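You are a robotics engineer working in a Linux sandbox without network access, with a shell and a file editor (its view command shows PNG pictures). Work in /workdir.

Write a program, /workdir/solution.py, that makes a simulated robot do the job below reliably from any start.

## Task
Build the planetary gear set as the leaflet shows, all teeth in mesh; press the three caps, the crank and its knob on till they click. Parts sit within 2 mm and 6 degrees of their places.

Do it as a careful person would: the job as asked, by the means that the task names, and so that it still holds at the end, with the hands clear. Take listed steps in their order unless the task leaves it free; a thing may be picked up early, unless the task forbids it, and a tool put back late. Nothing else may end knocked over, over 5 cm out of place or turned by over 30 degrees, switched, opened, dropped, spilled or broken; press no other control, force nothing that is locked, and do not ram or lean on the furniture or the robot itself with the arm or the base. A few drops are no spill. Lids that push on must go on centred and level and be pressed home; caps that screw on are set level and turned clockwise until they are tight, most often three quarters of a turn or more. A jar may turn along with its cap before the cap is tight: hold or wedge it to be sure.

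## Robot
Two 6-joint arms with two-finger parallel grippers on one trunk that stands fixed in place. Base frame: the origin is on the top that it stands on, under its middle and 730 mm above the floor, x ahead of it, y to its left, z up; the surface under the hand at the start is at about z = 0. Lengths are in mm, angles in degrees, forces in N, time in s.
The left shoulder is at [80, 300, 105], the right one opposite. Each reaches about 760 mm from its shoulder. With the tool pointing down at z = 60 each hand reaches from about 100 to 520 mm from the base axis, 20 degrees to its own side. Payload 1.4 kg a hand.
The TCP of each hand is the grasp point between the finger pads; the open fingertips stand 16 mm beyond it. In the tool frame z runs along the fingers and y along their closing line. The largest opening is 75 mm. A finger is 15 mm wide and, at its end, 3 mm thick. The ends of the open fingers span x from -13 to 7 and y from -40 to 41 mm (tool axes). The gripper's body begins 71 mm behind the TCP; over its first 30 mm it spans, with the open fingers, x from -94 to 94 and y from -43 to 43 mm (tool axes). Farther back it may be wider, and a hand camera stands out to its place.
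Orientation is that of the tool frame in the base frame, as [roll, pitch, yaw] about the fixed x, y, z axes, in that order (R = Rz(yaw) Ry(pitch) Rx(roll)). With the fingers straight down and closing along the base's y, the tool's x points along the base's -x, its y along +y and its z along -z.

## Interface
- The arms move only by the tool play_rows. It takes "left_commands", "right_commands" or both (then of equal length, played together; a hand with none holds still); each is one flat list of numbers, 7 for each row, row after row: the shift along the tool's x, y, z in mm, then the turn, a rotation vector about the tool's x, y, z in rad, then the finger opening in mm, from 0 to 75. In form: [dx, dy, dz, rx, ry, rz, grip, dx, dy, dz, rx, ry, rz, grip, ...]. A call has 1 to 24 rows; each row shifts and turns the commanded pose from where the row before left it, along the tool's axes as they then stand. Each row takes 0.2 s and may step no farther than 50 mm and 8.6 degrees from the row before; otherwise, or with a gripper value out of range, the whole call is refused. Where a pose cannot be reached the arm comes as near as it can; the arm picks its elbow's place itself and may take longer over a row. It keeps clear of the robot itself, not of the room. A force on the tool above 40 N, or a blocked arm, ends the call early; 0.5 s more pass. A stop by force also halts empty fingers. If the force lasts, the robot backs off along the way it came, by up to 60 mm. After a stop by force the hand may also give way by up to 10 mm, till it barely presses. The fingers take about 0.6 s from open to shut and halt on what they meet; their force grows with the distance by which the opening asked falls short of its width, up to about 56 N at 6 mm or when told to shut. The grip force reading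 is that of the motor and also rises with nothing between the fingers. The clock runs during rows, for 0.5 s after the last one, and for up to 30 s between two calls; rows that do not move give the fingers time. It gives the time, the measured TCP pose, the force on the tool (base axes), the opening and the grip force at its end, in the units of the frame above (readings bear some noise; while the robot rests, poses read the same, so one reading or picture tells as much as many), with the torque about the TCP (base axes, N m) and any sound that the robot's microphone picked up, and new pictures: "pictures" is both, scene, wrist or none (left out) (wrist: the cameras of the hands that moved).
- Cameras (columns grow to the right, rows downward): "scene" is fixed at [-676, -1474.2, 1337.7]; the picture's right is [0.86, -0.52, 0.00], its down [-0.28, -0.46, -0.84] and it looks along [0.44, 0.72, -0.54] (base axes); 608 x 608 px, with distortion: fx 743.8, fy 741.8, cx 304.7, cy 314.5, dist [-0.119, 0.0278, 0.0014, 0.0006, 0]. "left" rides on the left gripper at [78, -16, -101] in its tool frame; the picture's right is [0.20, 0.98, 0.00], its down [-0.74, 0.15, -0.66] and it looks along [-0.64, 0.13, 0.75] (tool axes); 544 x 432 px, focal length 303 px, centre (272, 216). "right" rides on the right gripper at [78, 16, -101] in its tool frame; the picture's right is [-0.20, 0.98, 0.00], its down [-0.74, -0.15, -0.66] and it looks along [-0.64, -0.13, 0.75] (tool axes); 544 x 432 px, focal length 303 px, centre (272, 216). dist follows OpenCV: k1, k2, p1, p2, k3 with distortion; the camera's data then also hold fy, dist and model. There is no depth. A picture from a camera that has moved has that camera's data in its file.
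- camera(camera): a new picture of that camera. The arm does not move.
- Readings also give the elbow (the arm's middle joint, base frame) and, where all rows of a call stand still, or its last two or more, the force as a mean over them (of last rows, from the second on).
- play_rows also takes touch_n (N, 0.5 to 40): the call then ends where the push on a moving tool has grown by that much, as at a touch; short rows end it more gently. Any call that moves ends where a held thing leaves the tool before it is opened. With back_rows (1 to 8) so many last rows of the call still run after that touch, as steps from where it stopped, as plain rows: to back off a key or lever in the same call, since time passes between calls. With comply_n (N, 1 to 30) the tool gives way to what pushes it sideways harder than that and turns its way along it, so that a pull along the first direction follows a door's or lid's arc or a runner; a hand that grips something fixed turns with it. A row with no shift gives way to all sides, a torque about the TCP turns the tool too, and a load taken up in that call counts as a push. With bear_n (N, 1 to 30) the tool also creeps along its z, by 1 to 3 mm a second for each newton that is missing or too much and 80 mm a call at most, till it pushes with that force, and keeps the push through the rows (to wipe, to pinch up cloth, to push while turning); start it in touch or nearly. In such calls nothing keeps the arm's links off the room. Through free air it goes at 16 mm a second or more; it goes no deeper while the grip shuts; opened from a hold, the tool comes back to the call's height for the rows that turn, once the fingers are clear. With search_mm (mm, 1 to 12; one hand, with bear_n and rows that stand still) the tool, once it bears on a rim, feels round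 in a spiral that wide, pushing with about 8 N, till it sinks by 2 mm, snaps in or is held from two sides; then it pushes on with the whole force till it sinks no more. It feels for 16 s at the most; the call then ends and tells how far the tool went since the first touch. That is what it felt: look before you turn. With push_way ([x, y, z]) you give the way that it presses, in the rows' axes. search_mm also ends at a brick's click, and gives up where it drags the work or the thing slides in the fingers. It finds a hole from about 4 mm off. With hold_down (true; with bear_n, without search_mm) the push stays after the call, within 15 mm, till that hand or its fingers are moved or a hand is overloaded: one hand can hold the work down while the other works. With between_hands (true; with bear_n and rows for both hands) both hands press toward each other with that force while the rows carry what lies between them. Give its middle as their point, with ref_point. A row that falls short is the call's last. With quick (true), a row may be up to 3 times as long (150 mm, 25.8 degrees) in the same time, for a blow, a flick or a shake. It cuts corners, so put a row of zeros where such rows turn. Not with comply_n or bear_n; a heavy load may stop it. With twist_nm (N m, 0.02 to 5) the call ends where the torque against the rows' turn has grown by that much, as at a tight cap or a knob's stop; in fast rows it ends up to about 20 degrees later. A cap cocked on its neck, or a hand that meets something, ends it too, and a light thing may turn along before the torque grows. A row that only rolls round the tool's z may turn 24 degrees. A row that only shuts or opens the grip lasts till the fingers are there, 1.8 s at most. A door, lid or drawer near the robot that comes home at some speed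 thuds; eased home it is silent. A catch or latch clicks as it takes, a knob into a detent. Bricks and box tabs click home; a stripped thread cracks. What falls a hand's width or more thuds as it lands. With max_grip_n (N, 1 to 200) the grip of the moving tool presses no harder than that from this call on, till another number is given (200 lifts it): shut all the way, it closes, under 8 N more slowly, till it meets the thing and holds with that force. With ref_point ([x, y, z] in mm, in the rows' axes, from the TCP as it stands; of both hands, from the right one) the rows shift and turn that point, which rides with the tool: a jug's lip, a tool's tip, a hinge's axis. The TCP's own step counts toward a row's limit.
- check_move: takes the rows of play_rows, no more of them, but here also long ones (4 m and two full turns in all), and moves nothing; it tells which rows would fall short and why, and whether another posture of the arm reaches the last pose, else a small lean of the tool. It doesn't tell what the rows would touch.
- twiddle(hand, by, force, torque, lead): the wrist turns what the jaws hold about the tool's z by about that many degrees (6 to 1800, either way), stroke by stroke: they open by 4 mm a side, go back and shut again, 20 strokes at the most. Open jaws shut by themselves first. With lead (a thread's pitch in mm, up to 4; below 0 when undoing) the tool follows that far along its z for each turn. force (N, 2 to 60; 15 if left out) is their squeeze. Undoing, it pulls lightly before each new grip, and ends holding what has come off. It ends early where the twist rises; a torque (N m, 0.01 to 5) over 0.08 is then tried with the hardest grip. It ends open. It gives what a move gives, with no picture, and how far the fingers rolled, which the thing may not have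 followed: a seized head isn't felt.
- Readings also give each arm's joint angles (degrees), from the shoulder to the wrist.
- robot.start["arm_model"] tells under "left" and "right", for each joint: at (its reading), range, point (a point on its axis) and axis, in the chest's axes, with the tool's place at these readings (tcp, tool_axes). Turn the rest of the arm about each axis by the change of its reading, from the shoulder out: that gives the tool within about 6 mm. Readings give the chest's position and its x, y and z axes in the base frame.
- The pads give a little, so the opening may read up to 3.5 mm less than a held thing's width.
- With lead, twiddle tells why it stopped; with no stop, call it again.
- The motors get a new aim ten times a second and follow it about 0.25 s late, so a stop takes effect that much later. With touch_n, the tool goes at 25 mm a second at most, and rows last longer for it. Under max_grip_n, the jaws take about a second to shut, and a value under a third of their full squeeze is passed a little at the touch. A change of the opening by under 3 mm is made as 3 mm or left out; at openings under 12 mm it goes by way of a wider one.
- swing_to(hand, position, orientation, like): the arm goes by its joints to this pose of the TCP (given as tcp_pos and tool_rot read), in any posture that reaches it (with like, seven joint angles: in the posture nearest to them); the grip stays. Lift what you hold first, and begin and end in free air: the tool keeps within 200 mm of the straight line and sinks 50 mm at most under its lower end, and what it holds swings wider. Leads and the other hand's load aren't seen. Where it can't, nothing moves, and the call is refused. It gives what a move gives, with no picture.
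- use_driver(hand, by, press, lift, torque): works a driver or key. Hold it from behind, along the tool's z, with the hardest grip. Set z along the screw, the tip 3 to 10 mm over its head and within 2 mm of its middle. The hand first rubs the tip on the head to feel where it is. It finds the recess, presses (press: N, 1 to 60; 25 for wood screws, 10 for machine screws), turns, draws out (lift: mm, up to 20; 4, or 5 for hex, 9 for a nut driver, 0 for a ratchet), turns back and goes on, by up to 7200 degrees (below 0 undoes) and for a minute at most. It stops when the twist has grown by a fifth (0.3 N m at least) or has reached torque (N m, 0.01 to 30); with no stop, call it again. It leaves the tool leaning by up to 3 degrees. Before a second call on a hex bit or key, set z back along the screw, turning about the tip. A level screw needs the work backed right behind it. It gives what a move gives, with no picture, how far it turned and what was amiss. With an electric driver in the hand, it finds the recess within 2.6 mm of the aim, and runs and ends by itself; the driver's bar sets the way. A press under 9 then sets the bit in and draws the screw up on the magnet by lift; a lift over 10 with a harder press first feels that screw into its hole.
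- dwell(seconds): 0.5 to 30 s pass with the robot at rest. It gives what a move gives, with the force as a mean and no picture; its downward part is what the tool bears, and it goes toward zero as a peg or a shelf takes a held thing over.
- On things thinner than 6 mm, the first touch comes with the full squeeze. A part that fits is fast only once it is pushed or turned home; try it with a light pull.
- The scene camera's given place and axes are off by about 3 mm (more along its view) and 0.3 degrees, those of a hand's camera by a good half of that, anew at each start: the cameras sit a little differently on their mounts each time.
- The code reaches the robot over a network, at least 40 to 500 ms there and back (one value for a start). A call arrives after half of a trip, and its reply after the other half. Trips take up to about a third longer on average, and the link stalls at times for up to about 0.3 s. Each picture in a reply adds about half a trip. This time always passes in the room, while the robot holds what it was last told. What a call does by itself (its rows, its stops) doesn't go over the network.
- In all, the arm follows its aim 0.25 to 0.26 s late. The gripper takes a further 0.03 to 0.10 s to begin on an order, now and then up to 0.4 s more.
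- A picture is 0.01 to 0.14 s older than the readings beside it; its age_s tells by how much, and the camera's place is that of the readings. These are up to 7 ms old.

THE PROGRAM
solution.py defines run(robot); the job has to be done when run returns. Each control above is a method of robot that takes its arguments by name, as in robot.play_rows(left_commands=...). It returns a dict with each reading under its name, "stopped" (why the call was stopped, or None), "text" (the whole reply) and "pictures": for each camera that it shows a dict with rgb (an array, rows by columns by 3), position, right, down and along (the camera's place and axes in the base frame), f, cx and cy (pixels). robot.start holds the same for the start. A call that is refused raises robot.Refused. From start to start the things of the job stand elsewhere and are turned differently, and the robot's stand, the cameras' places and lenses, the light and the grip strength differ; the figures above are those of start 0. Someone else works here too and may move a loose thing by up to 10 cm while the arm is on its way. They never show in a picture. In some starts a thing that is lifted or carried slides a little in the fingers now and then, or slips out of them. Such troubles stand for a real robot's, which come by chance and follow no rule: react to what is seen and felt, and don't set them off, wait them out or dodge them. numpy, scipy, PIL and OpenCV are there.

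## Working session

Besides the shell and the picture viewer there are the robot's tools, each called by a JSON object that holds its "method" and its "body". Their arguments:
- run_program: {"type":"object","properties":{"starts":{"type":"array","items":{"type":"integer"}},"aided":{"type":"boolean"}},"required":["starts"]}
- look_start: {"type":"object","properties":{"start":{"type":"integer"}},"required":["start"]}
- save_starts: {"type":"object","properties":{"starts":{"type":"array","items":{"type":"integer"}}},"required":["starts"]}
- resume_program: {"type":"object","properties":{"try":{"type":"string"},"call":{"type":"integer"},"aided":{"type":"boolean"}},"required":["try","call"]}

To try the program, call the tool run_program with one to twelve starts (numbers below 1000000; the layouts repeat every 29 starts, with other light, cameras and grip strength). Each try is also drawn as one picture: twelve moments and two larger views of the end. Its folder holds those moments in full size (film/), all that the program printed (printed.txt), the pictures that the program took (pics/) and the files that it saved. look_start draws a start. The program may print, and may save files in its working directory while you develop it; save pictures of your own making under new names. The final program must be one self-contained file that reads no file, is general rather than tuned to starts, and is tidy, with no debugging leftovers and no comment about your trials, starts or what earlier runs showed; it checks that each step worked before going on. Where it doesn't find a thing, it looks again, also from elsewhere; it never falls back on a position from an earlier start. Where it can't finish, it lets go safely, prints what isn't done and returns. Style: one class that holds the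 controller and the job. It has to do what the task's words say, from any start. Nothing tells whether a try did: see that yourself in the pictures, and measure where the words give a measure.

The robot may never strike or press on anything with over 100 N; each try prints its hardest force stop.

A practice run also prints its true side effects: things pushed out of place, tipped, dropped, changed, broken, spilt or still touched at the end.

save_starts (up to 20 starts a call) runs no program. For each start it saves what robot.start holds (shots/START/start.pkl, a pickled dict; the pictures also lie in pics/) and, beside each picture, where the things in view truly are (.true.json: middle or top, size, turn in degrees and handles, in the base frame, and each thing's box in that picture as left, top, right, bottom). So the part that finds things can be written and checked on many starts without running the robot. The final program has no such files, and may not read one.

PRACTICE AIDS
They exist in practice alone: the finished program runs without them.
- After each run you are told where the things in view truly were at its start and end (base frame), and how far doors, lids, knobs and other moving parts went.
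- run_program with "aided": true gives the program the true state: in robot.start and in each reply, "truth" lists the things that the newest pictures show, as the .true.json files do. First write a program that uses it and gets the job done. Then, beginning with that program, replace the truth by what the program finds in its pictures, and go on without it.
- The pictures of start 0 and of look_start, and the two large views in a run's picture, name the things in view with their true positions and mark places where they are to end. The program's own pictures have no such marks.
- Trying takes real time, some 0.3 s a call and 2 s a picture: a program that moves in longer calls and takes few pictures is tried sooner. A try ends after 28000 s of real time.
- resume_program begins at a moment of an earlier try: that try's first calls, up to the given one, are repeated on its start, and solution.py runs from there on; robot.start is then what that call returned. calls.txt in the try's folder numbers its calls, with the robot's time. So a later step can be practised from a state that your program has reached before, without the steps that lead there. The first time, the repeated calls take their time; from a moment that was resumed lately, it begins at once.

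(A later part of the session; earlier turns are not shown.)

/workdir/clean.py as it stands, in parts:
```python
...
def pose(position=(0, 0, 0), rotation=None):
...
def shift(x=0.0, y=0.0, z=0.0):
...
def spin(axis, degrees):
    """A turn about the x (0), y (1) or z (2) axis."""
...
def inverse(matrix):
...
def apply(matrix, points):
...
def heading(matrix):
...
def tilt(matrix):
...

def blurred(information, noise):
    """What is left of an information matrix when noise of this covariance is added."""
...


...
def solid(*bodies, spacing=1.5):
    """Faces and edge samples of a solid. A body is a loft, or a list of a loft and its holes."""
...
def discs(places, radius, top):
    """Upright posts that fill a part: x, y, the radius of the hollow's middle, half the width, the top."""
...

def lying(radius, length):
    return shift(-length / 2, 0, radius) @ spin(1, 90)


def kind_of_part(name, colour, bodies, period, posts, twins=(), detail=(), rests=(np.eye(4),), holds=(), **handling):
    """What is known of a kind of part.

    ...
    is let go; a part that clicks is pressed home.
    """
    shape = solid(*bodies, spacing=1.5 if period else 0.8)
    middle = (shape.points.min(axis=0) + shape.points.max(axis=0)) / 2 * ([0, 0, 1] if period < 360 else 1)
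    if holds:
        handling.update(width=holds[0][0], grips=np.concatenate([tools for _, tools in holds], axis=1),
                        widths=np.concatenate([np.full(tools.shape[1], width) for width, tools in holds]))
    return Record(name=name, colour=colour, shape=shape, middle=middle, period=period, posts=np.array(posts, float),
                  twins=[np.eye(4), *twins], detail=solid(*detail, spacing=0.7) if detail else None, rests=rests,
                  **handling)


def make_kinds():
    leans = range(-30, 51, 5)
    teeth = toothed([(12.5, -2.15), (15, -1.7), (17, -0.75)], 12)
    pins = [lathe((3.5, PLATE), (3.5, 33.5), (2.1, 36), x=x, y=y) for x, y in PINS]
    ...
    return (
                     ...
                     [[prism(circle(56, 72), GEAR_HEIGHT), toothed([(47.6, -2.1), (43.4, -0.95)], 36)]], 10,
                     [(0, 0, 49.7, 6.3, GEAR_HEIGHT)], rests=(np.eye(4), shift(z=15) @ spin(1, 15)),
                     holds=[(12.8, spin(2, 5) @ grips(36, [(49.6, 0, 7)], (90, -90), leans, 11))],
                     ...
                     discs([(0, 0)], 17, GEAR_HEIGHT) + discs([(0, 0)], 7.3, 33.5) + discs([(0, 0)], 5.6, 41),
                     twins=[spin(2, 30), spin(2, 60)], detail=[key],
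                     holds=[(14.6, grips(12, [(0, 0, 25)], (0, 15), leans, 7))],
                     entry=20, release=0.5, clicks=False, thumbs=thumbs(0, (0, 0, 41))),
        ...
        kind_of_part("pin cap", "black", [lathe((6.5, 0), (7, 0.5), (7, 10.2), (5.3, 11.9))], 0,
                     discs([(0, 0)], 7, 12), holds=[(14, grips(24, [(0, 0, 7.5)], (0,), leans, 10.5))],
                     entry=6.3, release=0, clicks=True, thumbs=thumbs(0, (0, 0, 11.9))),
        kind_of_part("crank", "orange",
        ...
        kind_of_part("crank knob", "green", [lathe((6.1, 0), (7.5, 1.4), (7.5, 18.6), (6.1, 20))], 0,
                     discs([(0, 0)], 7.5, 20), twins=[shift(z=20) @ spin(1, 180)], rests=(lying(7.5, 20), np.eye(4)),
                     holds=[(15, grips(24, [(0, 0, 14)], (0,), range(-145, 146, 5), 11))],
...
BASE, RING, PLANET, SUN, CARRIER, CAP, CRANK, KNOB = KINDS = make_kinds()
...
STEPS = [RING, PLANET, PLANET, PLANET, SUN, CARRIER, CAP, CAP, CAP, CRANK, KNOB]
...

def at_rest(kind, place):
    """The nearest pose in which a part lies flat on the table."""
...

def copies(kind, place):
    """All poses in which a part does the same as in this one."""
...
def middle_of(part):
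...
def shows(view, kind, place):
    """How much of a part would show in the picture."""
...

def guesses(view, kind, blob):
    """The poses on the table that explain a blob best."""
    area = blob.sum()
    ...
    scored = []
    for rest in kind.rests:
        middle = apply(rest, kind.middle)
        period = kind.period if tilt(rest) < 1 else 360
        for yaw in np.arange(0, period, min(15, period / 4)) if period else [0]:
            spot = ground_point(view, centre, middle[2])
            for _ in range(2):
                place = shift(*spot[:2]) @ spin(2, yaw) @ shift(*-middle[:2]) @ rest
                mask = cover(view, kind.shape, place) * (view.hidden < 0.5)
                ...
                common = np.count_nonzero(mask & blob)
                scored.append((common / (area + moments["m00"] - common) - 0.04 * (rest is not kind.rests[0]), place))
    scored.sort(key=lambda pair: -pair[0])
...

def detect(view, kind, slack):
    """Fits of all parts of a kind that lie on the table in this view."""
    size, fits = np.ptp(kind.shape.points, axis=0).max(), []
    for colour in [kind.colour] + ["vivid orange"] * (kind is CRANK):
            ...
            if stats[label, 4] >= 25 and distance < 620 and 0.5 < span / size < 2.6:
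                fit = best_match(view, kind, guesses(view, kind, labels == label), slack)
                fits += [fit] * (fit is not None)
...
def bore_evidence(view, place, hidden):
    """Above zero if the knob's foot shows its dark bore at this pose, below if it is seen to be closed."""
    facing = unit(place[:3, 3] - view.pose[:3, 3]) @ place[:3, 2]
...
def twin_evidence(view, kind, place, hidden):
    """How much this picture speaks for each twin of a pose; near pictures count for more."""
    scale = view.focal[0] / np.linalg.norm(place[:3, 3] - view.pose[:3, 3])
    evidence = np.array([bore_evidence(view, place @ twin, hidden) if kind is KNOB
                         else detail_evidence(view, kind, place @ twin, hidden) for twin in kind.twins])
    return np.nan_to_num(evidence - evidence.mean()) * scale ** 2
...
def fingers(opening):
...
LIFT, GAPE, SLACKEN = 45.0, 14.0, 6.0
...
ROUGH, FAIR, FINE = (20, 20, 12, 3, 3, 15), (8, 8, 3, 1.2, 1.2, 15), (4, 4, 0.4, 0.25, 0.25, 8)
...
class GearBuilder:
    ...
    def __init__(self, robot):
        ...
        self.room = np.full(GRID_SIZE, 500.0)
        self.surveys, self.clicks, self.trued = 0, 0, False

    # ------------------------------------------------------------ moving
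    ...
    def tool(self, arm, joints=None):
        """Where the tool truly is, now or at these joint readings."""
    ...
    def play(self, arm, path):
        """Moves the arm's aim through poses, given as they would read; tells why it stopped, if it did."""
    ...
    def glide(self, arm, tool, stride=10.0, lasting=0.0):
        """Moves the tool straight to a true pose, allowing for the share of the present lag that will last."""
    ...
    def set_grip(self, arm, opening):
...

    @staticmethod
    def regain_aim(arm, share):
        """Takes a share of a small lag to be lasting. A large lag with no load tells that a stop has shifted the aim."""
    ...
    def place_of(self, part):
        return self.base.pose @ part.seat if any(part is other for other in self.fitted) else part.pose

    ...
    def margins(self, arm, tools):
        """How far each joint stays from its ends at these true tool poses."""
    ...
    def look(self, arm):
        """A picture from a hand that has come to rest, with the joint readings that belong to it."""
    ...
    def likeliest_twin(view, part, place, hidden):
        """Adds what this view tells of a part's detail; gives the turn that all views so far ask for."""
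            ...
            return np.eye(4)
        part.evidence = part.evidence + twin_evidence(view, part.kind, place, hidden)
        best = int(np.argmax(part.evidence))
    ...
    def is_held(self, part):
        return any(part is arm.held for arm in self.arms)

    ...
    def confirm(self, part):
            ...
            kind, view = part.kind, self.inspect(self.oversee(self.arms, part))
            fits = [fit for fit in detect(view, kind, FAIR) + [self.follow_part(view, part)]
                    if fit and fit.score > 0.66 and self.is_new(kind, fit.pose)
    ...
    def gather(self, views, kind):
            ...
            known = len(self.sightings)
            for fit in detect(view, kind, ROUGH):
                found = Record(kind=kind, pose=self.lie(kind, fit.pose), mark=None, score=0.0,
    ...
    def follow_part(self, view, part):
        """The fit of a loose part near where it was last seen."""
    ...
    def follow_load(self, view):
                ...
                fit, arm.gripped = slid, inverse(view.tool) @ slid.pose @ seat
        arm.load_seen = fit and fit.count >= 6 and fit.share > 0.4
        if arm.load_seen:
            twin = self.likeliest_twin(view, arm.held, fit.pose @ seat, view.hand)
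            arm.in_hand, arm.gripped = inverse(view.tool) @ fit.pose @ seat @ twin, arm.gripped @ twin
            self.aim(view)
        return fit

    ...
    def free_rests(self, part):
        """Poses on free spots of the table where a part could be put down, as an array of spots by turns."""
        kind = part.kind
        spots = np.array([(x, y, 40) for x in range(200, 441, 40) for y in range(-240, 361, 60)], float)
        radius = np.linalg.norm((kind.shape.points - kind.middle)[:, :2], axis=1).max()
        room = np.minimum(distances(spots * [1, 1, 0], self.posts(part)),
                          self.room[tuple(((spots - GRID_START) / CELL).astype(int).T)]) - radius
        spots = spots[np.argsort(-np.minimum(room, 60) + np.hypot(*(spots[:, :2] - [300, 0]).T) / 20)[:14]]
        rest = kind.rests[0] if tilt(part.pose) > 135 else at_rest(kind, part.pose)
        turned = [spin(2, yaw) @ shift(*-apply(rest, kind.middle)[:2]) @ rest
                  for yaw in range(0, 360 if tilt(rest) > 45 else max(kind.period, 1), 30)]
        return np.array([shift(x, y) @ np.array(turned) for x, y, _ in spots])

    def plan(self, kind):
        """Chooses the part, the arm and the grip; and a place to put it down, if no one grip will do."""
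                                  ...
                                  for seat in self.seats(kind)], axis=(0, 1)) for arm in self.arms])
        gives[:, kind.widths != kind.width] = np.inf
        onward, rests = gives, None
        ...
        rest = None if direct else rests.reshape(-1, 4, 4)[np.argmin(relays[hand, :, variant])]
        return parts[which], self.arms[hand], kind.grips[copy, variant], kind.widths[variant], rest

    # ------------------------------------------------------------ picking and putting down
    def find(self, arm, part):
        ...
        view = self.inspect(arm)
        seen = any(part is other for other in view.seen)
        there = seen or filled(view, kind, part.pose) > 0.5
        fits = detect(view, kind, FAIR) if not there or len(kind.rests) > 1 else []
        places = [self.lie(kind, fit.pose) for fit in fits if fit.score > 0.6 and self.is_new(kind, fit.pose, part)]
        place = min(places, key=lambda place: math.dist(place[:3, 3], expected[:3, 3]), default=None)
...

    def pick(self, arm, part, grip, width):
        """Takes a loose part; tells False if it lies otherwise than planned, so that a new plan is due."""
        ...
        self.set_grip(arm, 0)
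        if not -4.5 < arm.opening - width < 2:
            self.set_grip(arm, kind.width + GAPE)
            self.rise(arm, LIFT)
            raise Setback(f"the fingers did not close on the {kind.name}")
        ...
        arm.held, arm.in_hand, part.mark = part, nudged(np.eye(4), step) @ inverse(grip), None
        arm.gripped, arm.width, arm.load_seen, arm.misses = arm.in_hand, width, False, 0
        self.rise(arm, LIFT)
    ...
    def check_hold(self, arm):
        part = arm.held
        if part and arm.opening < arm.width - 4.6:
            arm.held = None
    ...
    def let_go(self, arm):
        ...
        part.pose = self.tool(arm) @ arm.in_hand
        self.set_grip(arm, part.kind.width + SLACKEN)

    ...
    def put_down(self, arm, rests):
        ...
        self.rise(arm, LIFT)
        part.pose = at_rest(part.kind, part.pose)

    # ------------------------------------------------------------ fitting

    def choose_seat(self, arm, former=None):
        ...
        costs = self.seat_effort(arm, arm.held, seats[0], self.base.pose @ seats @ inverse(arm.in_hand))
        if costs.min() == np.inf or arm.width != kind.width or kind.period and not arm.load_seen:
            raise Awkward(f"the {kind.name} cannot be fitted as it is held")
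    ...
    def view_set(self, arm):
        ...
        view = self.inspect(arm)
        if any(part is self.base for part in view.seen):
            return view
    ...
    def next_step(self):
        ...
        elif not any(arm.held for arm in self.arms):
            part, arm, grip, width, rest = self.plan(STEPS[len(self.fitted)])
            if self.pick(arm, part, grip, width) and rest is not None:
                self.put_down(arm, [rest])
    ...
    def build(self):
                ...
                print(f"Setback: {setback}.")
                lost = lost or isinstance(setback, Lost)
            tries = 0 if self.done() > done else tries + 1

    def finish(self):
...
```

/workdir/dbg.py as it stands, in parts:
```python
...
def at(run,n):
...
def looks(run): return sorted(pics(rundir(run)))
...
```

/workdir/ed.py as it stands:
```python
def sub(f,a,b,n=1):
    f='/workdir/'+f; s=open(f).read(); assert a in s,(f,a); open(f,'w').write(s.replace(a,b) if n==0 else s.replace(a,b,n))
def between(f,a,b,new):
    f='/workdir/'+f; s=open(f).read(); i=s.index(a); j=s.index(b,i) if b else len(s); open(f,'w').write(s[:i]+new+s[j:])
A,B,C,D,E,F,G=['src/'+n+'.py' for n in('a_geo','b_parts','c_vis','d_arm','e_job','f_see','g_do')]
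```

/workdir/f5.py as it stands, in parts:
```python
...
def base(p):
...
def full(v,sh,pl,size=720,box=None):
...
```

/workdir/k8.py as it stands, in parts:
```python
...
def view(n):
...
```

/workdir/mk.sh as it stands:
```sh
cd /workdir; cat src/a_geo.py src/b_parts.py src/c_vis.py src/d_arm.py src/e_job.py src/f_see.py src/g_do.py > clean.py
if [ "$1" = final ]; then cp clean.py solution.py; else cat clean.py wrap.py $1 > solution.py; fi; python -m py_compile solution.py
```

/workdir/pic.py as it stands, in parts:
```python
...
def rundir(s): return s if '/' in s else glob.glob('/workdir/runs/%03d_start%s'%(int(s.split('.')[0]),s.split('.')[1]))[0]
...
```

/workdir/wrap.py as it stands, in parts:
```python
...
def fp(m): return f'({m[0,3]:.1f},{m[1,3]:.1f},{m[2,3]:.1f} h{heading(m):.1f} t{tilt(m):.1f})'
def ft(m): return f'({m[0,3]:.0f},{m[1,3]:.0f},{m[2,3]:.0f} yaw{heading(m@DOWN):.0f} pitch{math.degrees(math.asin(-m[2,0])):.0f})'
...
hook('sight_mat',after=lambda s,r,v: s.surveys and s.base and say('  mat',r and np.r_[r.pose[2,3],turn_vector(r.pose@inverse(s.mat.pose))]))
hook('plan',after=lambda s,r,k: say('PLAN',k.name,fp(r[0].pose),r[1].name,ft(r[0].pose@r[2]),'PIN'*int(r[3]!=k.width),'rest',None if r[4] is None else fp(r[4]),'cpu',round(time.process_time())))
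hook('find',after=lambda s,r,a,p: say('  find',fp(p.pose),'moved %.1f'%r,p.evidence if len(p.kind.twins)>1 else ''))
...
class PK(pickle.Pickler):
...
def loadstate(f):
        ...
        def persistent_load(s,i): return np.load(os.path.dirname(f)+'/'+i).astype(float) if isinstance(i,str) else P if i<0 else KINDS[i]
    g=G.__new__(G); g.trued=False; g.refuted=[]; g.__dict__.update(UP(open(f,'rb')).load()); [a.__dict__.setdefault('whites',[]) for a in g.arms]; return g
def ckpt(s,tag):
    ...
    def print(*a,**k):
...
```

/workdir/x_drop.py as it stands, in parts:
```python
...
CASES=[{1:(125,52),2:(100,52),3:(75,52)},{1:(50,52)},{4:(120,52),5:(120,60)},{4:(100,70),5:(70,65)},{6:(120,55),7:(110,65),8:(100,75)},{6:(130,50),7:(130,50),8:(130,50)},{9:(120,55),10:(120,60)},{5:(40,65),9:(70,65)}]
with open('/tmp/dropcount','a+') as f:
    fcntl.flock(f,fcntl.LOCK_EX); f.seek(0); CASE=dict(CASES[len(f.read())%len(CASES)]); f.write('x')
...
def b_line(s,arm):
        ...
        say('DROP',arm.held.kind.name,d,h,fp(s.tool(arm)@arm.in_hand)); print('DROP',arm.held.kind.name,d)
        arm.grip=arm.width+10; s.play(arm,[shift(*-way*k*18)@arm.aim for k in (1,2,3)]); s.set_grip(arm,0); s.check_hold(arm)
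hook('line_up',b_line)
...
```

View /workdir/v/a.png

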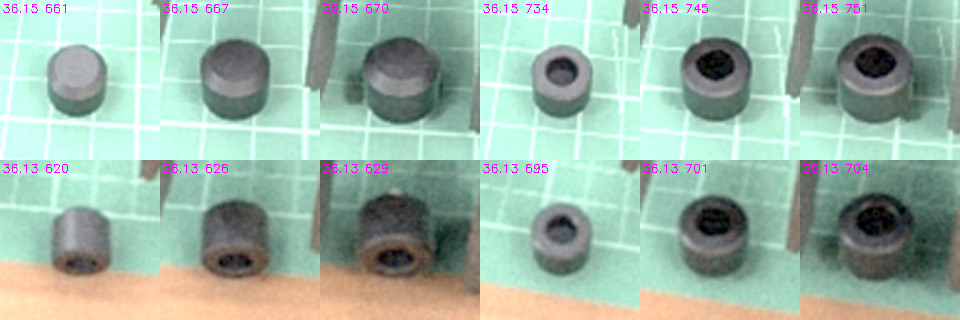

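```bash
cd /workdir && cat > e9.py <<'E'
exec(open('ed.py').read())
between(B,'def lying(radius, length):','    shape = solid(*bodies','''def kind_of_part(name, colour, bodies, period, posts, twins=(), detail=(), rests=(0,), falls=(), holds=(), **handling):
    """What is known of a kind of part.

    period is the turn after which its outline repeats (0: round). twins are poses that have the same
    outline and differ only in the detail. rests are the angles at which it may lean as it is laid out,
    falls those after a fall. holds are pairs of a width and the grips that take it; only the first
    will do for fitting the part. Of the handling, entry and release are the heights over its seat at
    which it starts to fit and at which it is let go; a part that clicks is pressed home; thumbs tells
    how to press on it with empty fingers.
    """
''')
sub(B,'''        handling.update(width=holds[0][0], grips=np.concatenate([tools for _, tools in holds], axis=1),
                        widths=np.concatenate([np.full(tools.shape[1], width) for width, tools in holds]))
''','''        widths = np.concatenate([np.full(tools.shape[1], width) for width, tools in holds])
        handling.update(width=widths[0], widths=widths, fitting=np.arange(len(widths)) < holds[0][1].shape[1],
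                        grips=np.concatenate([tools for _, tools in holds], axis=1))
''')
sub(B,'''rests=rests,
                  **handling)''','''rests=rests,
                  falls=falls, **handling)''')
sub(B,"rests=(np.eye(4), shift(z=15) @ spin(1, 15)),","falls=(15,),")
sub(B,'''detail=[key],
                     holds=[(14.6, grips(12, [(0, 0, 25)], (0, 15), leans, 7))],''','''detail=[key], falls=(113,),
                     holds=[(14.6, grips(12, [(0, 0, 25)], (0, 15), leans, 7)),
                            (14.6, grips(12, [(0, 0, 25)], (15,), range(55, 86, 5), 9))],''')
sub(B,'''                     discs([(0, 0)], 7, 12), holds=[(14, grips(24, [(0, 0, 7.5)], (0,), leans, 10.5))],
''','''                     discs([(0, 0)], 7, 12), twins=[shift(z=11.9) @ spin(1, 180)], falls=(90,),
                     holds=[(14, grips(24, [(0, 0, 7.5)], (0,), leans, 10.5)),
                            (14, grips(24, [(0, 0, 5.5)], (0,), [*range(-150, -39, 5), *range(40, 151, 5)], 12))],
''')
sub(B,"rests=(lying(7.5, 20), np.eye(4)),","rests=(90, 0),")
between(B,'def at_rest(kind, place):','def copies(','''def leaning(kind, lean):
    """The pose of a part that touches the table and leans by this angle; its middle is over the origin."""
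    level = spin(1, lean) @ spin(2, 15)
    x, y, _ = apply(level, kind.middle)
    return shift(-x, -y, -apply(level, kind.shape.points)[:, 2].min()) @ level


def at_rest(kind, place):
    """The nearest pose in which a part lies flat on the table."""
    axis = place[:3, 2]
    if abs(axis[2]) > 0.7:
        level = spin(2, heading(place)) @ spin(0, 180 * (axis[2] < 0))
    else:
        level = spin(2, math.degrees(math.atan2(axis[1], axis[0]))) @ leaning(kind, max([90, *kind.falls]))
    x, y, _ = apply(place, kind.middle) - apply(level, kind.middle)
    return shift(x, y, -apply(level, kind.shape.points)[:, 2].min()) @ level


''')
sub(C,'''def guesses(view, kind, blob):
    """The poses on the table that explain a blob best."""''','''def guesses(view, kind, leans, blob):
    """The poses on the table, leaning by one of these angles, that explain a blob best."""''')
sub(C,'''    for rest in kind.rests:
        middle = apply(rest, kind.middle)
        period = kind.period if tilt(rest) < 1 else 360
''','''    for lean in leans:
        rest, period = leaning(kind, lean), 360 if lean else kind.period
        middle = apply(rest, kind.middle)
''')
sub(C,"spin(2, yaw) @ shift(*-middle[:2]) @ rest","spin(2, yaw) @ rest")
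sub(C,"0.04 * (rest is not kind.rests[0])","0.04 * (lean != leans[0])")
sub(C,'''def detect(view, kind, slack):
    """Fits of all parts of a kind that lie on the table in this view."""
    size, fits = np.ptp(kind.shape.points, axis=0).max(), []''','''def detect(view, kind, slack, fallen=False):
    """Fits of all parts of a kind that lie on the table in this view."""
    size, leans, fits = np.ptp(kind.shape.points, axis=0).max(), kind.rests + kind.falls * fallen, []''')
sub(C,"guesses(view, kind, labels == label)","guesses(view, kind, leans, labels == label)")
sub(C,'''"""Above zero if the knob's foot shows''','''"""Above zero if the foot of a cap or knob shows''')
sub(C,"hidden) if kind is KNOB\n","hidden) if not kind.period\n")
sub(F,"detect(view, kind, FAIR) + [self","detect(view, kind, FAIR, kind.name in self.upset) + [self")
sub(F,"for fit in detect(view, kind, ROUGH):","for fit in detect(view, kind, ROUGH, kind.name in self.upset):")
sub(G,'''        fits = detect(view, kind, FAIR) if not there or len(kind.rests) > 1 else []
''','''        upset = kind.name in self.upset
        fits = detect(view, kind, FAIR, upset) if not there or upset and kind.falls or len(kind.rests) > 1 else []
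''')
sub(E,"        self.surveys, self.clicks, self.trued = 0, 0, False\n","        self.surveys, self.clicks, self.trued, self.upset = 0, 0, False, set()\n")
sub(G,'''                lost = lost or isinstance(setback, Lost)
''','''                lost = lost or isinstance(setback, Lost)
                self.upset.update(kind.name for kind in STEPS[len(self.fitted):][:1])
''')
sub(F,"            arm.in_hand, arm.gripped = inverse(view.tool) @ fit.pose @ seat @ twin, arm.gripped @ twin\n","            arm.in_hand, arm.gripped = inverse(view.tool) @ fit.pose @ seat @ twin, arm.gripped @ twin\n            arm.held.pose = arm.held.pose @ twin\n")
sub(G,'''        """Poses on free spots of the table where a part could be put down, as an array of spots by turns."""
''','''        """Poses on free spots of the table where a part could be put down, as an array of spots by turns.

        A part that has toppled over may also be let go nearer to upright, so that it tips the rest of the way.
        """
''')
between(G,'        rest = kind.rests[0] if tilt(part.pose) > 135','        return np.array([shift(x, y)','''        now = round(tilt(at_rest(kind, part.pose)))
        turned = [spin(2, yaw) @ leaning(kind, lean) for lean in ([now] if now in kind.rests else range(now, 0, -75))
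                  for yaw in range(0, 360 if lean % 180 else max(kind.period, 1), 30)]
''')
sub(G,"gives[:, kind.widths != kind.width] = np.inf","gives[:, ~kind.fitting] = np.inf")
sub(G,'''        return parts[which], self.arms[hand], kind.grips[copy, variant], kind.widths[variant], rest
''','''        hold = Record(grip=kind.grips[copy, variant], width=kind.widths[variant], fitting=kind.fitting[variant],
                      seen=False, misses=0)
        return parts[which], self.arms[hand], hold, rest
''')
sub(G,"def pick(self, arm, part, grip, width):","def pick(self, arm, part, hold):")
sub(G,'''        kind = part.kind
        arm.grip = kind.width + GAPE
''','''        kind, grip = part.kind, hold.grip
        arm.grip = kind.width + GAPE
''')
sub(G,"arm.opening - width < 2","arm.opening - hold.width < 2")
sub(G,"arm.gripped, arm.width, arm.load_seen, arm.misses = arm.in_hand, width, False, 0","arm.gripped, arm.hold = arm.in_hand, hold")
sub(G,"arm.opening < arm.width - 4.6","arm.opening < arm.hold.width - 4.6")
sub(G,"arm.width != kind.width or kind.period and not arm.load_seen","not arm.hold.fitting or kind.period and not arm.hold.seen")
sub(G,"arm.misses","arm.hold.misses",0); sub(F,"arm.load_seen","arm.hold.seen",0)
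sub(G,'''            part, arm, grip, width, rest = self.plan(STEPS[len(self.fitted)])
            if self.pick(arm, part, grip, width) and rest is not None:''','''            part, arm, hold, rest = self.plan(STEPS[len(self.fitted)])
            if self.pick(arm, part, hold) and rest is not None:''')
sub(G,'''        part.pose = at_rest(part.kind, part.pose)

    # ------------------------------------------------------------ fitting''','''        part.pose, part.evidence = at_rest(part.kind, part.pose), part.evidence * (not part.kind.period)

    # ------------------------------------------------------------ fitting''')
sub('wrap.py',"ft(r[0].pose@r[2]),'PIN'*int(r[3]!=k.width),'rest',None if r[4] is None else fp(r[4])","ft(r[0].pose@r[2].grip),'RELAY'*int(not r[2].fitting),'rest',None if r[3] is None else fp(r[3])")
sub('wrap.py',"g.trued=False;","g.trued=False; g.upset=set();")
sub('wrap.py',"[a.__dict__.setdefault('whites',[]) for a in g.arms]; return g","[a.__dict__.setdefault('whites',[]) for a in g.arms]; [a.__dict__.setdefault('hold',Record(width=getattr(a,'width',0),fitting=True,seen=True,misses=0)) for a in g.arms]; [setattr(p,'evidence',np.zeros(2)) for p in g.loose+g.fitted if p.kind is CAP and len(p.evidence)<2]; return g")
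sub('x_drop.py',"arm.width+10","arm.hold.width+10")
E
cp -r src src_036; python e9.py && sh mk.sh x_drop.py && cat > cp2.py <<'E'
"bore evidence for caps over logged runs"
from dbg import *
import dbg
def ev(run,n):
    g,arm=at(run,n); dbg.OUT=open('/dev/null','w'); v=g.look(arm); out=[]
    for p in g.loose:
        if p.kind is CAP and p is not arm.held and shows(v,CAP,p.pose)>0.5 and math.dist(middle_of(p),v.pose[:3,3])<330:
            fit=g.follow_part(v,p)
            if fit: out.append((math.dist(middle_of(p),v.pose[:3,3]),np.diff(twin_evidence(v,CAP,fit.pose,v.hidden))[0]))
    if arm.held and arm.held.kind is CAP: out.append((0,np.diff(twin_evidence(v,CAP,v.tool@arm.in_hand,v.hand))[0]))
    return out
if __name__=='__main__':
    for a in [('36.15',n) for n in (734,745,751)]+[('36.13',n) for n in (695,701,704)]: print(a,np.round(ev(*a),2).tolist())
    for run in sys.argv[1:]:
        L=[l for l in open(rundir(run)+'/dev.txt')]; ns=[]; k=None
        for l in L:
            if 'PLAN' in l: k='pin cap' in l
            if k and ('  find' in l or '  load' in l): ns.append(int(l[1:].split()[0]))
        E=np.array([e for n in ns for e in ev(run,n)])
        print(run,len(E),'held',E[E[:,0]==0,1].round(1),'near',np.sort(E[(E[:,0]>0)&(E[:,0]<190),1]).round(1)[[0,-3,-2,-1]],'far max',E[E[:,0]>190,1].max(initial=-9).round(2))
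E
python cp2.py 33.71 33.72 33.73 33.74 33.75 33.76 33.77 33.78 32.62 32.64 32.66 32.67 32.68 32.69 32.70 2>&1 | tail -24
```

```text
('36.15', 734) [[180.74, 0.46]]
('36.15', 745) [[151.98, 0.58]]
('36.15', 751) [[141.48, 0.63]]
('36.13', 695) [[180.8, 0.46]]
('36.13', 701) [[152.85, 0.56]]
('36.13', 704) [[142.27, 0.62]]
33.71 19 held [ 0.2 -0.5 -0.7 -0.6 -0.5 -0.4] near [-0.6 -0.2 -0.1 -0. ] far max -0.12
33.72 15 held [ 0.4 -0.2  0.2 -0.2 -0.6  0.1] near [-0.5 -0.2 -0.2 -0.1] far max -9.0
33.73 17 held [ 0.1 -0.2  0.4 -0.4 -0.  -0.3] near [-0.3 -0.2 -0.2 -0.2] far max -0.04
33.74 19 held [-0.5 -0.3  0.4  0.1  0.7 -0.3] near [-0.4 -0.3 -0.2 -0.1] far max -0.12
33.75 15 held [ 0.7 -0.4 -0.3 -0.3 -0.4 -0.6] near [-0.4 -0.2 -0.1  0. ] far max -9.0
33.76 15 held [-0.4  0.2 -0.1 -0.4 -0.1 -0.4] near [-0.4 -0.3 -0.3 -0.2] far max -9.0
33.77 19 held [-0.  -0.2  0.3 -0.4  0.4 -0.2] near [-0.4 -0.1 -0.1 -0. ] far max -9.0
33.78 18 held [ 0.5 -0.5 -0.5  0.  -0.4 -0.4] near [-0.4 -0.3 -0.3 -0.3] far max 0.0
32.62 19 held [ 0.3 -0.2  0.5 -0.4  0.  -0.6] near [-0.3 -0.2 -0.2 -0.1] far max -0.02
32.64 15 held [-0.  -0.6 -0.2 -0.3 -0.3 -0.6] near [-0.5 -0.2 -0.1 -0.1] far max -9.0
32.66 21 held [-0.2 -0.1  0.5  0.1  0.1 -0.6] near [-0.6 -0.   0.   0.2] far max 0.0
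32.67 13 held [-0.2  0.3  0.7 -0.  -0.3 -0.3] near [-0.3 -0.2 -0.2 -0.1] far max -9.0
32.68 22 held [-0.3  0.2 -0.  -0.6  0.4 -0.3] near [-0.3 -0.2 -0.2 -0.2] far max 0.01
32.69 15 held [-0.3 -0.3  0.6 -0.1  0.6 -0.4] near [-0.3 -0.2 -0.1  0. ] far max -9.0
32.70 17 held [-0.5 -0.4  0.1 -0.4  0.1 -0.5] near [-0.4 -0.3 -0.3 -0.1] far max -0.04
```

```bash
cd /workdir && cat > e10.py <<'E'
exec(open('ed.py').read())
sub(A,'''def blurred(''','''def among(thing, things):
    return any(thing is other for other in things)


def blurred(''')
sub(E,"if any(part is other for other in self.fitted) else","if among(part, self.fitted) else")
sub(G,"seen = any(part is other for other in view.seen)","seen = among(part, view.seen)")
sub(G,"any(part is self.base for part in view.seen)","among(self.base, view.seen)",0)
sub(F,"return any(part is arm.held for arm in self.arms)","return among(part, [arm.held for arm in self.arms])")
between(F,"    @staticmethod\n    def likeliest_twin","        part.evidence = part.evidence + twin","""    def likeliest_twin(self, view, part, place, hidden):
        \"\"\"Adds what this view tells of a part's detail; gives the turn that all views so far ask for.

        A cap can only be upside down after a mishap; in the shade of the fingers its top looks like its bore.
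        \"\"\"
        settled = CAP.name not in self.upset or self.is_held(part) or among(part, self.fitted)
        if len(part.kind.twins) == 1 or part.kind is CAP and settled:
            return np.eye(4)
""")
E
python e10.py; sh mk.sh; cat > pl1.py <<'E'
"planner check for toppled parts"
from dbg import *
import dbg
for run,n,kind in (('36.15',734,CAP),('36.11',370,SUN),('36.13',695,CAP)):
  n=max(k for k in looks(run) if k<=n)
  for lean in ((180,90) if kind is CAP else (113,)):
    for yaw in (0,100,200,290) if lean!=180 else (0,):
        g,arm=at(run,n); dbg.OUT=sys.stdout
        g.loose=[p for p in g.loose if p.kind is not kind]; [setattr(a,'held',None) for a in g.arms]
        b=g.base.pose[:3,3]
        p=Record(kind=kind,pose=shift(b[0]-100,b[1]-70)@spin(2,yaw)@leaning(kind,lean),mark=None,evidence=np.zeros(len(kind.twins))); g.loose.append(p)
        try: g.plan(kind)
        except Setback as e: print(run,lean,yaw,e)
E
python pl1.py 2>&1 | cut -c1-200
```

```text
36.15 180 0 no hand can take the pin cap to its place
36.15 90 0 no hand can take the pin cap to its place
36.15 90 100 no hand can take the pin cap to its place
36.15 90 200 no hand can take the pin cap to its place
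36.15 90 290 no hand can take the pin cap to its place
36.11 113 0 no hand can take the sun gear to its place
36.11 113 100 no hand can take the sun gear to its place
[368 0] PLAN sun gear (327.9,76.6,19.6 h-14.4 t113.0) left (303,68,18 yaw-160 pitch-33) RELAY rest (269.1,-6.3,10.1 h48.8 t38.0) cpu 49
[368 0] PLAN sun gear (303.7,87.9,19.6 h75.6 t113.0) right (313,63,18 yaw-70 pitch-38) RELAY rest (269.1,-6.3,10.1 h48.8 t38.0) cpu 51
[693 0] PLAN pin cap (301.5,187.3,11.9 h165.0 t180.0) left (301,181,17 yaw-90 pitch-35) RELAY rest (275.0,-2.9,9.3 h164.0 t105.0) cpu 57
[693 0] PLAN pin cap (295.5,187.3,7.0 h90.0 t90.0) left (300,187,19 yaw0 pitch-0) RELAY rest (274.8,-3.0,7.0 h120.0 t90.0) cpu 64
[693 0] PLAN pin cap (302.5,181.4,7.0 h-170.0 t90.0) left (301,193,17 yaw100 pitch-35) RELAY rest (278.5,0.0,1.7 h15.5 t15.0) cpu 72
[693 0] PLAN pin cap (307.1,189.3,7.0 h-70.0 t90.0) left (294,185,16 yaw20 pitch40) RELAY rest (278.7,-0.8,1.7 h45.5 t15.0) cpu 79
[693 0] PLAN pin cap (299.5,192.9,7.0 h20.0 t90.0) right (304,180,16 yaw110 pitch40) RELAY rest (281.3,59.2,1.7 h165.5 t15.0) cpu 86
```

```bash
cd /workdir && python - <<'E'
exec(open('ed.py').read())
sub(B,"range(55, 86, 5), 9)","range(55, 101, 5), 9)")
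sub('pl1.py',"shift(b[0]-100,b[1]-70)","shift(b[0]-40,b[1]+(125 if kind is CAP else -125))")
E
sh mk.sh; python pl1.py 2>&1 | cut -c1-200
```

```text
[732 0] PLAN pin cap (414.6,259.3,11.9 h165.0 t180.0) left (413,265,17 yaw105 pitch-35) RELAY rest (277.1,5.0,9.3 h74.0 t105.0) cpu 8
[732 0] PLAN pin cap (408.6,259.3,7.0 h90.0 t90.0) left (413,259,19 yaw0 pitch-0) RELAY rest (285.2,3.0,7.0 h-60.0 t90.0) cpu 17
[732 0] PLAN pin cap (415.6,253.4,7.0 h-170.0 t90.0) left (414,265,17 yaw100 pitch-35) RELAY rest (278.5,0.0,1.7 h15.5 t15.0) cpu 25
[732 0] PLAN pin cap (420.2,261.3,7.0 h-70.0 t90.0) left (407,257,16 yaw20 pitch40) RELAY rest (278.7,-0.8,1.7 h45.5 t15.0) cpu 33
[732 0] PLAN pin cap (412.5,264.8,7.0 h20.0 t90.0) left (414,261,19 yaw-70 pitch-0) RELAY rest (285.2,3.0,7.0 h-60.0 t90.0) cpu 41
36.11 113 0 no hand can take the sun gear to its place
36.11 113 100 no hand can take the sun gear to its place
[368 0] PLAN sun gear (387.9,21.6,19.6 h-14.4 t113.0) left (363,12,18 yaw-160 pitch-38) RELAY rest (269.1,-6.3,10.1 h48.8 t38.0) cpu 46
[368 0] PLAN sun gear (363.7,32.9,19.6 h75.6 t113.0) right (373,8,18 yaw-70 pitch-38) RELAY rest (269.1,-6.3,10.1 h48.8 t38.0) cpu 48
[693 0] PLAN pin cap (361.5,382.3,11.9 h165.0 t180.0) left (357,387,17 yaw135 pitch-35) RELAY rest (275.0,-2.9,9.3 h164.0 t105.0) cpu 54
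[693 0] PLAN pin cap (355.5,382.3,7.0 h90.0 t90.0) left (360,382,19 yaw0 pitch-0) RELAY rest (274.8,-3.0,7.0 h120.0 t90.0) cpu 61
[693 0] PLAN pin cap (362.5,376.4,7.0 h-170.0 t90.0) left (361,388,17 yaw100 pitch-35) RELAY rest (278.5,0.0,1.7 h15.5 t15.0) cpu 68
[693 0] PLAN pin cap (367.1,384.3,7.0 h-70.0 t90.0) left (354,380,16 yaw20 pitch40) RELAY rest (278.7,-0.8,1.7 h45.5 t15.0) cpu 75
[693 0] PLAN pin cap (359.5,387.9,7.0 h20.0 t90.0) left (362,382,19 yaw110 pitch-0) RELAY rest (274.8,-3.0,7.0 h120.0 t90.0) cpu 82
```

```bash
cd /workdir && python - <<'E'
exec(open('ed.py').read())
sub(B,"(14.6, grips(12, [(0, 0, 25)], (15,), range(55, 101, 5), 9))]","(33.2, grips(12, [(0, 0, 5)], (15,), steep, 11))]")
sub(B,"[*range(-150, -39, 5), *range(40, 151, 5)], 12))]","steep, 12))]")
sub(B,"    leans = range(-30, 51, 5)\n","    leans, steep = range(-30, 51, 5), [*range(-150, -39, 5), *range(40, 151, 5)]\n")
sub(G,'''        kind, grip = part.kind, hold.grip
        arm.grip = kind.width + GAPE
''','''        kind, grip, opening = part.kind, hold.grip, max(part.kind.width, hold.width) + GAPE
        arm.grip = opening
''')
sub(G,"            self.set_grip(arm, kind.width + GAPE)\n","            self.set_grip(arm, opening)\n")
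sub(G,"self.set_grip(arm, part.kind.width + SLACKEN)","self.set_grip(arm, max(part.kind.width, arm.hold.width) + SLACKEN)")
sub('pl1.py',"(('36.15',734,CAP),('36.11',370,SUN),('36.13',695,CAP))","(('36.11',370,SUN),)")
sub('x_drop.py',"arm.grip=arm.hold.width+10; s.play(arm,[shift(*-way*k*18)@arm.aim for k in (1,2,3)])","lean=LEANS.pop(0) if LEANS else 0\n        if lean:\n            t=s.tool(arm)@spin(1,lean)\n            if s.margins(arm,t).min()<3: t=s.tool(arm)@spin(1,-lean)\n            if s.margins(arm,t).min()>3: s.glide(arm,shift(z=15)@t)\n        arm.grip=arm.hold.width+10; s.play(arm,[shift(*-way*k*18)@arm.aim for k in (1,2,3)])")
between('x_drop.py',"CASES=","with open","CASES=[{4:(130,70)},{4:(150,60)},{4:(110,70)},{6:(140,55),7:(130,55)},{6:(150,55),7:(130,55)},{6:(130,55),7:(130,55)},{6:(130,55),7:(150,55)},{1:(50,52),3:(45,52)}]\nLEANS=[40,40]\n")
E
sh mk.sh; python pl1.py 2>&1 | cut -c1-200; rm -f /tmp/dropcount;  sh mk.sh x_drop.py; sed -n 8,24p x_drop.py
```

```text
[368 0] PLAN sun gear (351.3,15.2,19.6 h145.6 t113.0) left (354,15,29 yaw0 pitch2) RELAY rest (296.3,9.4,19.6 h-4.4 t113.0) cpu 5
[368 0] PLAN sun gear (373.4,-3.4,19.6 h-114.4 t113.0) left (371,9,25 yaw-80 pitch38) RELAY rest (269.1,-6.3,10.1 h48.8 t38.0) cpu 8
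[368 0] PLAN sun gear (387.9,21.6,19.6 h-14.4 t113.0) left (378,18,27 yaw-160 pitch-38) RELAY rest (269.1,-6.3,10.1 h48.8 t38.0) cpu 12
[368 0] PLAN sun gear (363.7,32.9,19.6 h75.6 t113.0) right (367,23,27 yaw-70 pitch-38) RELAY rest (269.1,-6.3,10.1 h48.8 t38.0) cpu 15
LAST=max(CASE)
def b_line(s,arm):
    if len(s.fitted) in CASE:
        d,h=CASE.pop(len(s.fitted)); s._dropped=P.n
        here=(s.tool(arm)@arm.in_hand)[:3,3]; way=unit((here-s.base.pose[:3,3])*[1,1,0]); to=s.base.pose[:3,3]+way*(d+25)
        goal=shift(to[0]-here[0],to[1]-here[1],h-here[2])@s.tool(arm)
        if s.margins(arm,goal).min()<3:
            seat=s.choose_seat(arm); goal=s.over(arm,seat,0); at=(goal@arm.in_hand)[:3,3]; goal=shift(to[0]-at[0],to[1]-at[1],h-at[2])@goal
        s.travel(arm,s.joints_to_read(arm,goal))
        say('DROP',arm.held.kind.name,d,h,fp(s.tool(arm)@arm.in_hand)); print('DROP',arm.held.kind.name,d)
        lean=LEANS.pop(0) if LEANS else 0
        if lean:
            t=s.tool(arm)@spin(1,lean)
            if s.margins(arm,t).min()<3: t=s.tool(arm)@spin(1,-lean)
            if s.margins(arm,t).min()>3: s.glide(arm,shift(z=15)@t)
        arm.grip=arm.hold.width+10; s.play(arm,[shift(*-way*k*18)@arm.aim for k in (1,2,3)]); s.set_grip(arm,0); s.check_hold(arm)
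hook('line_up',b_line)
```

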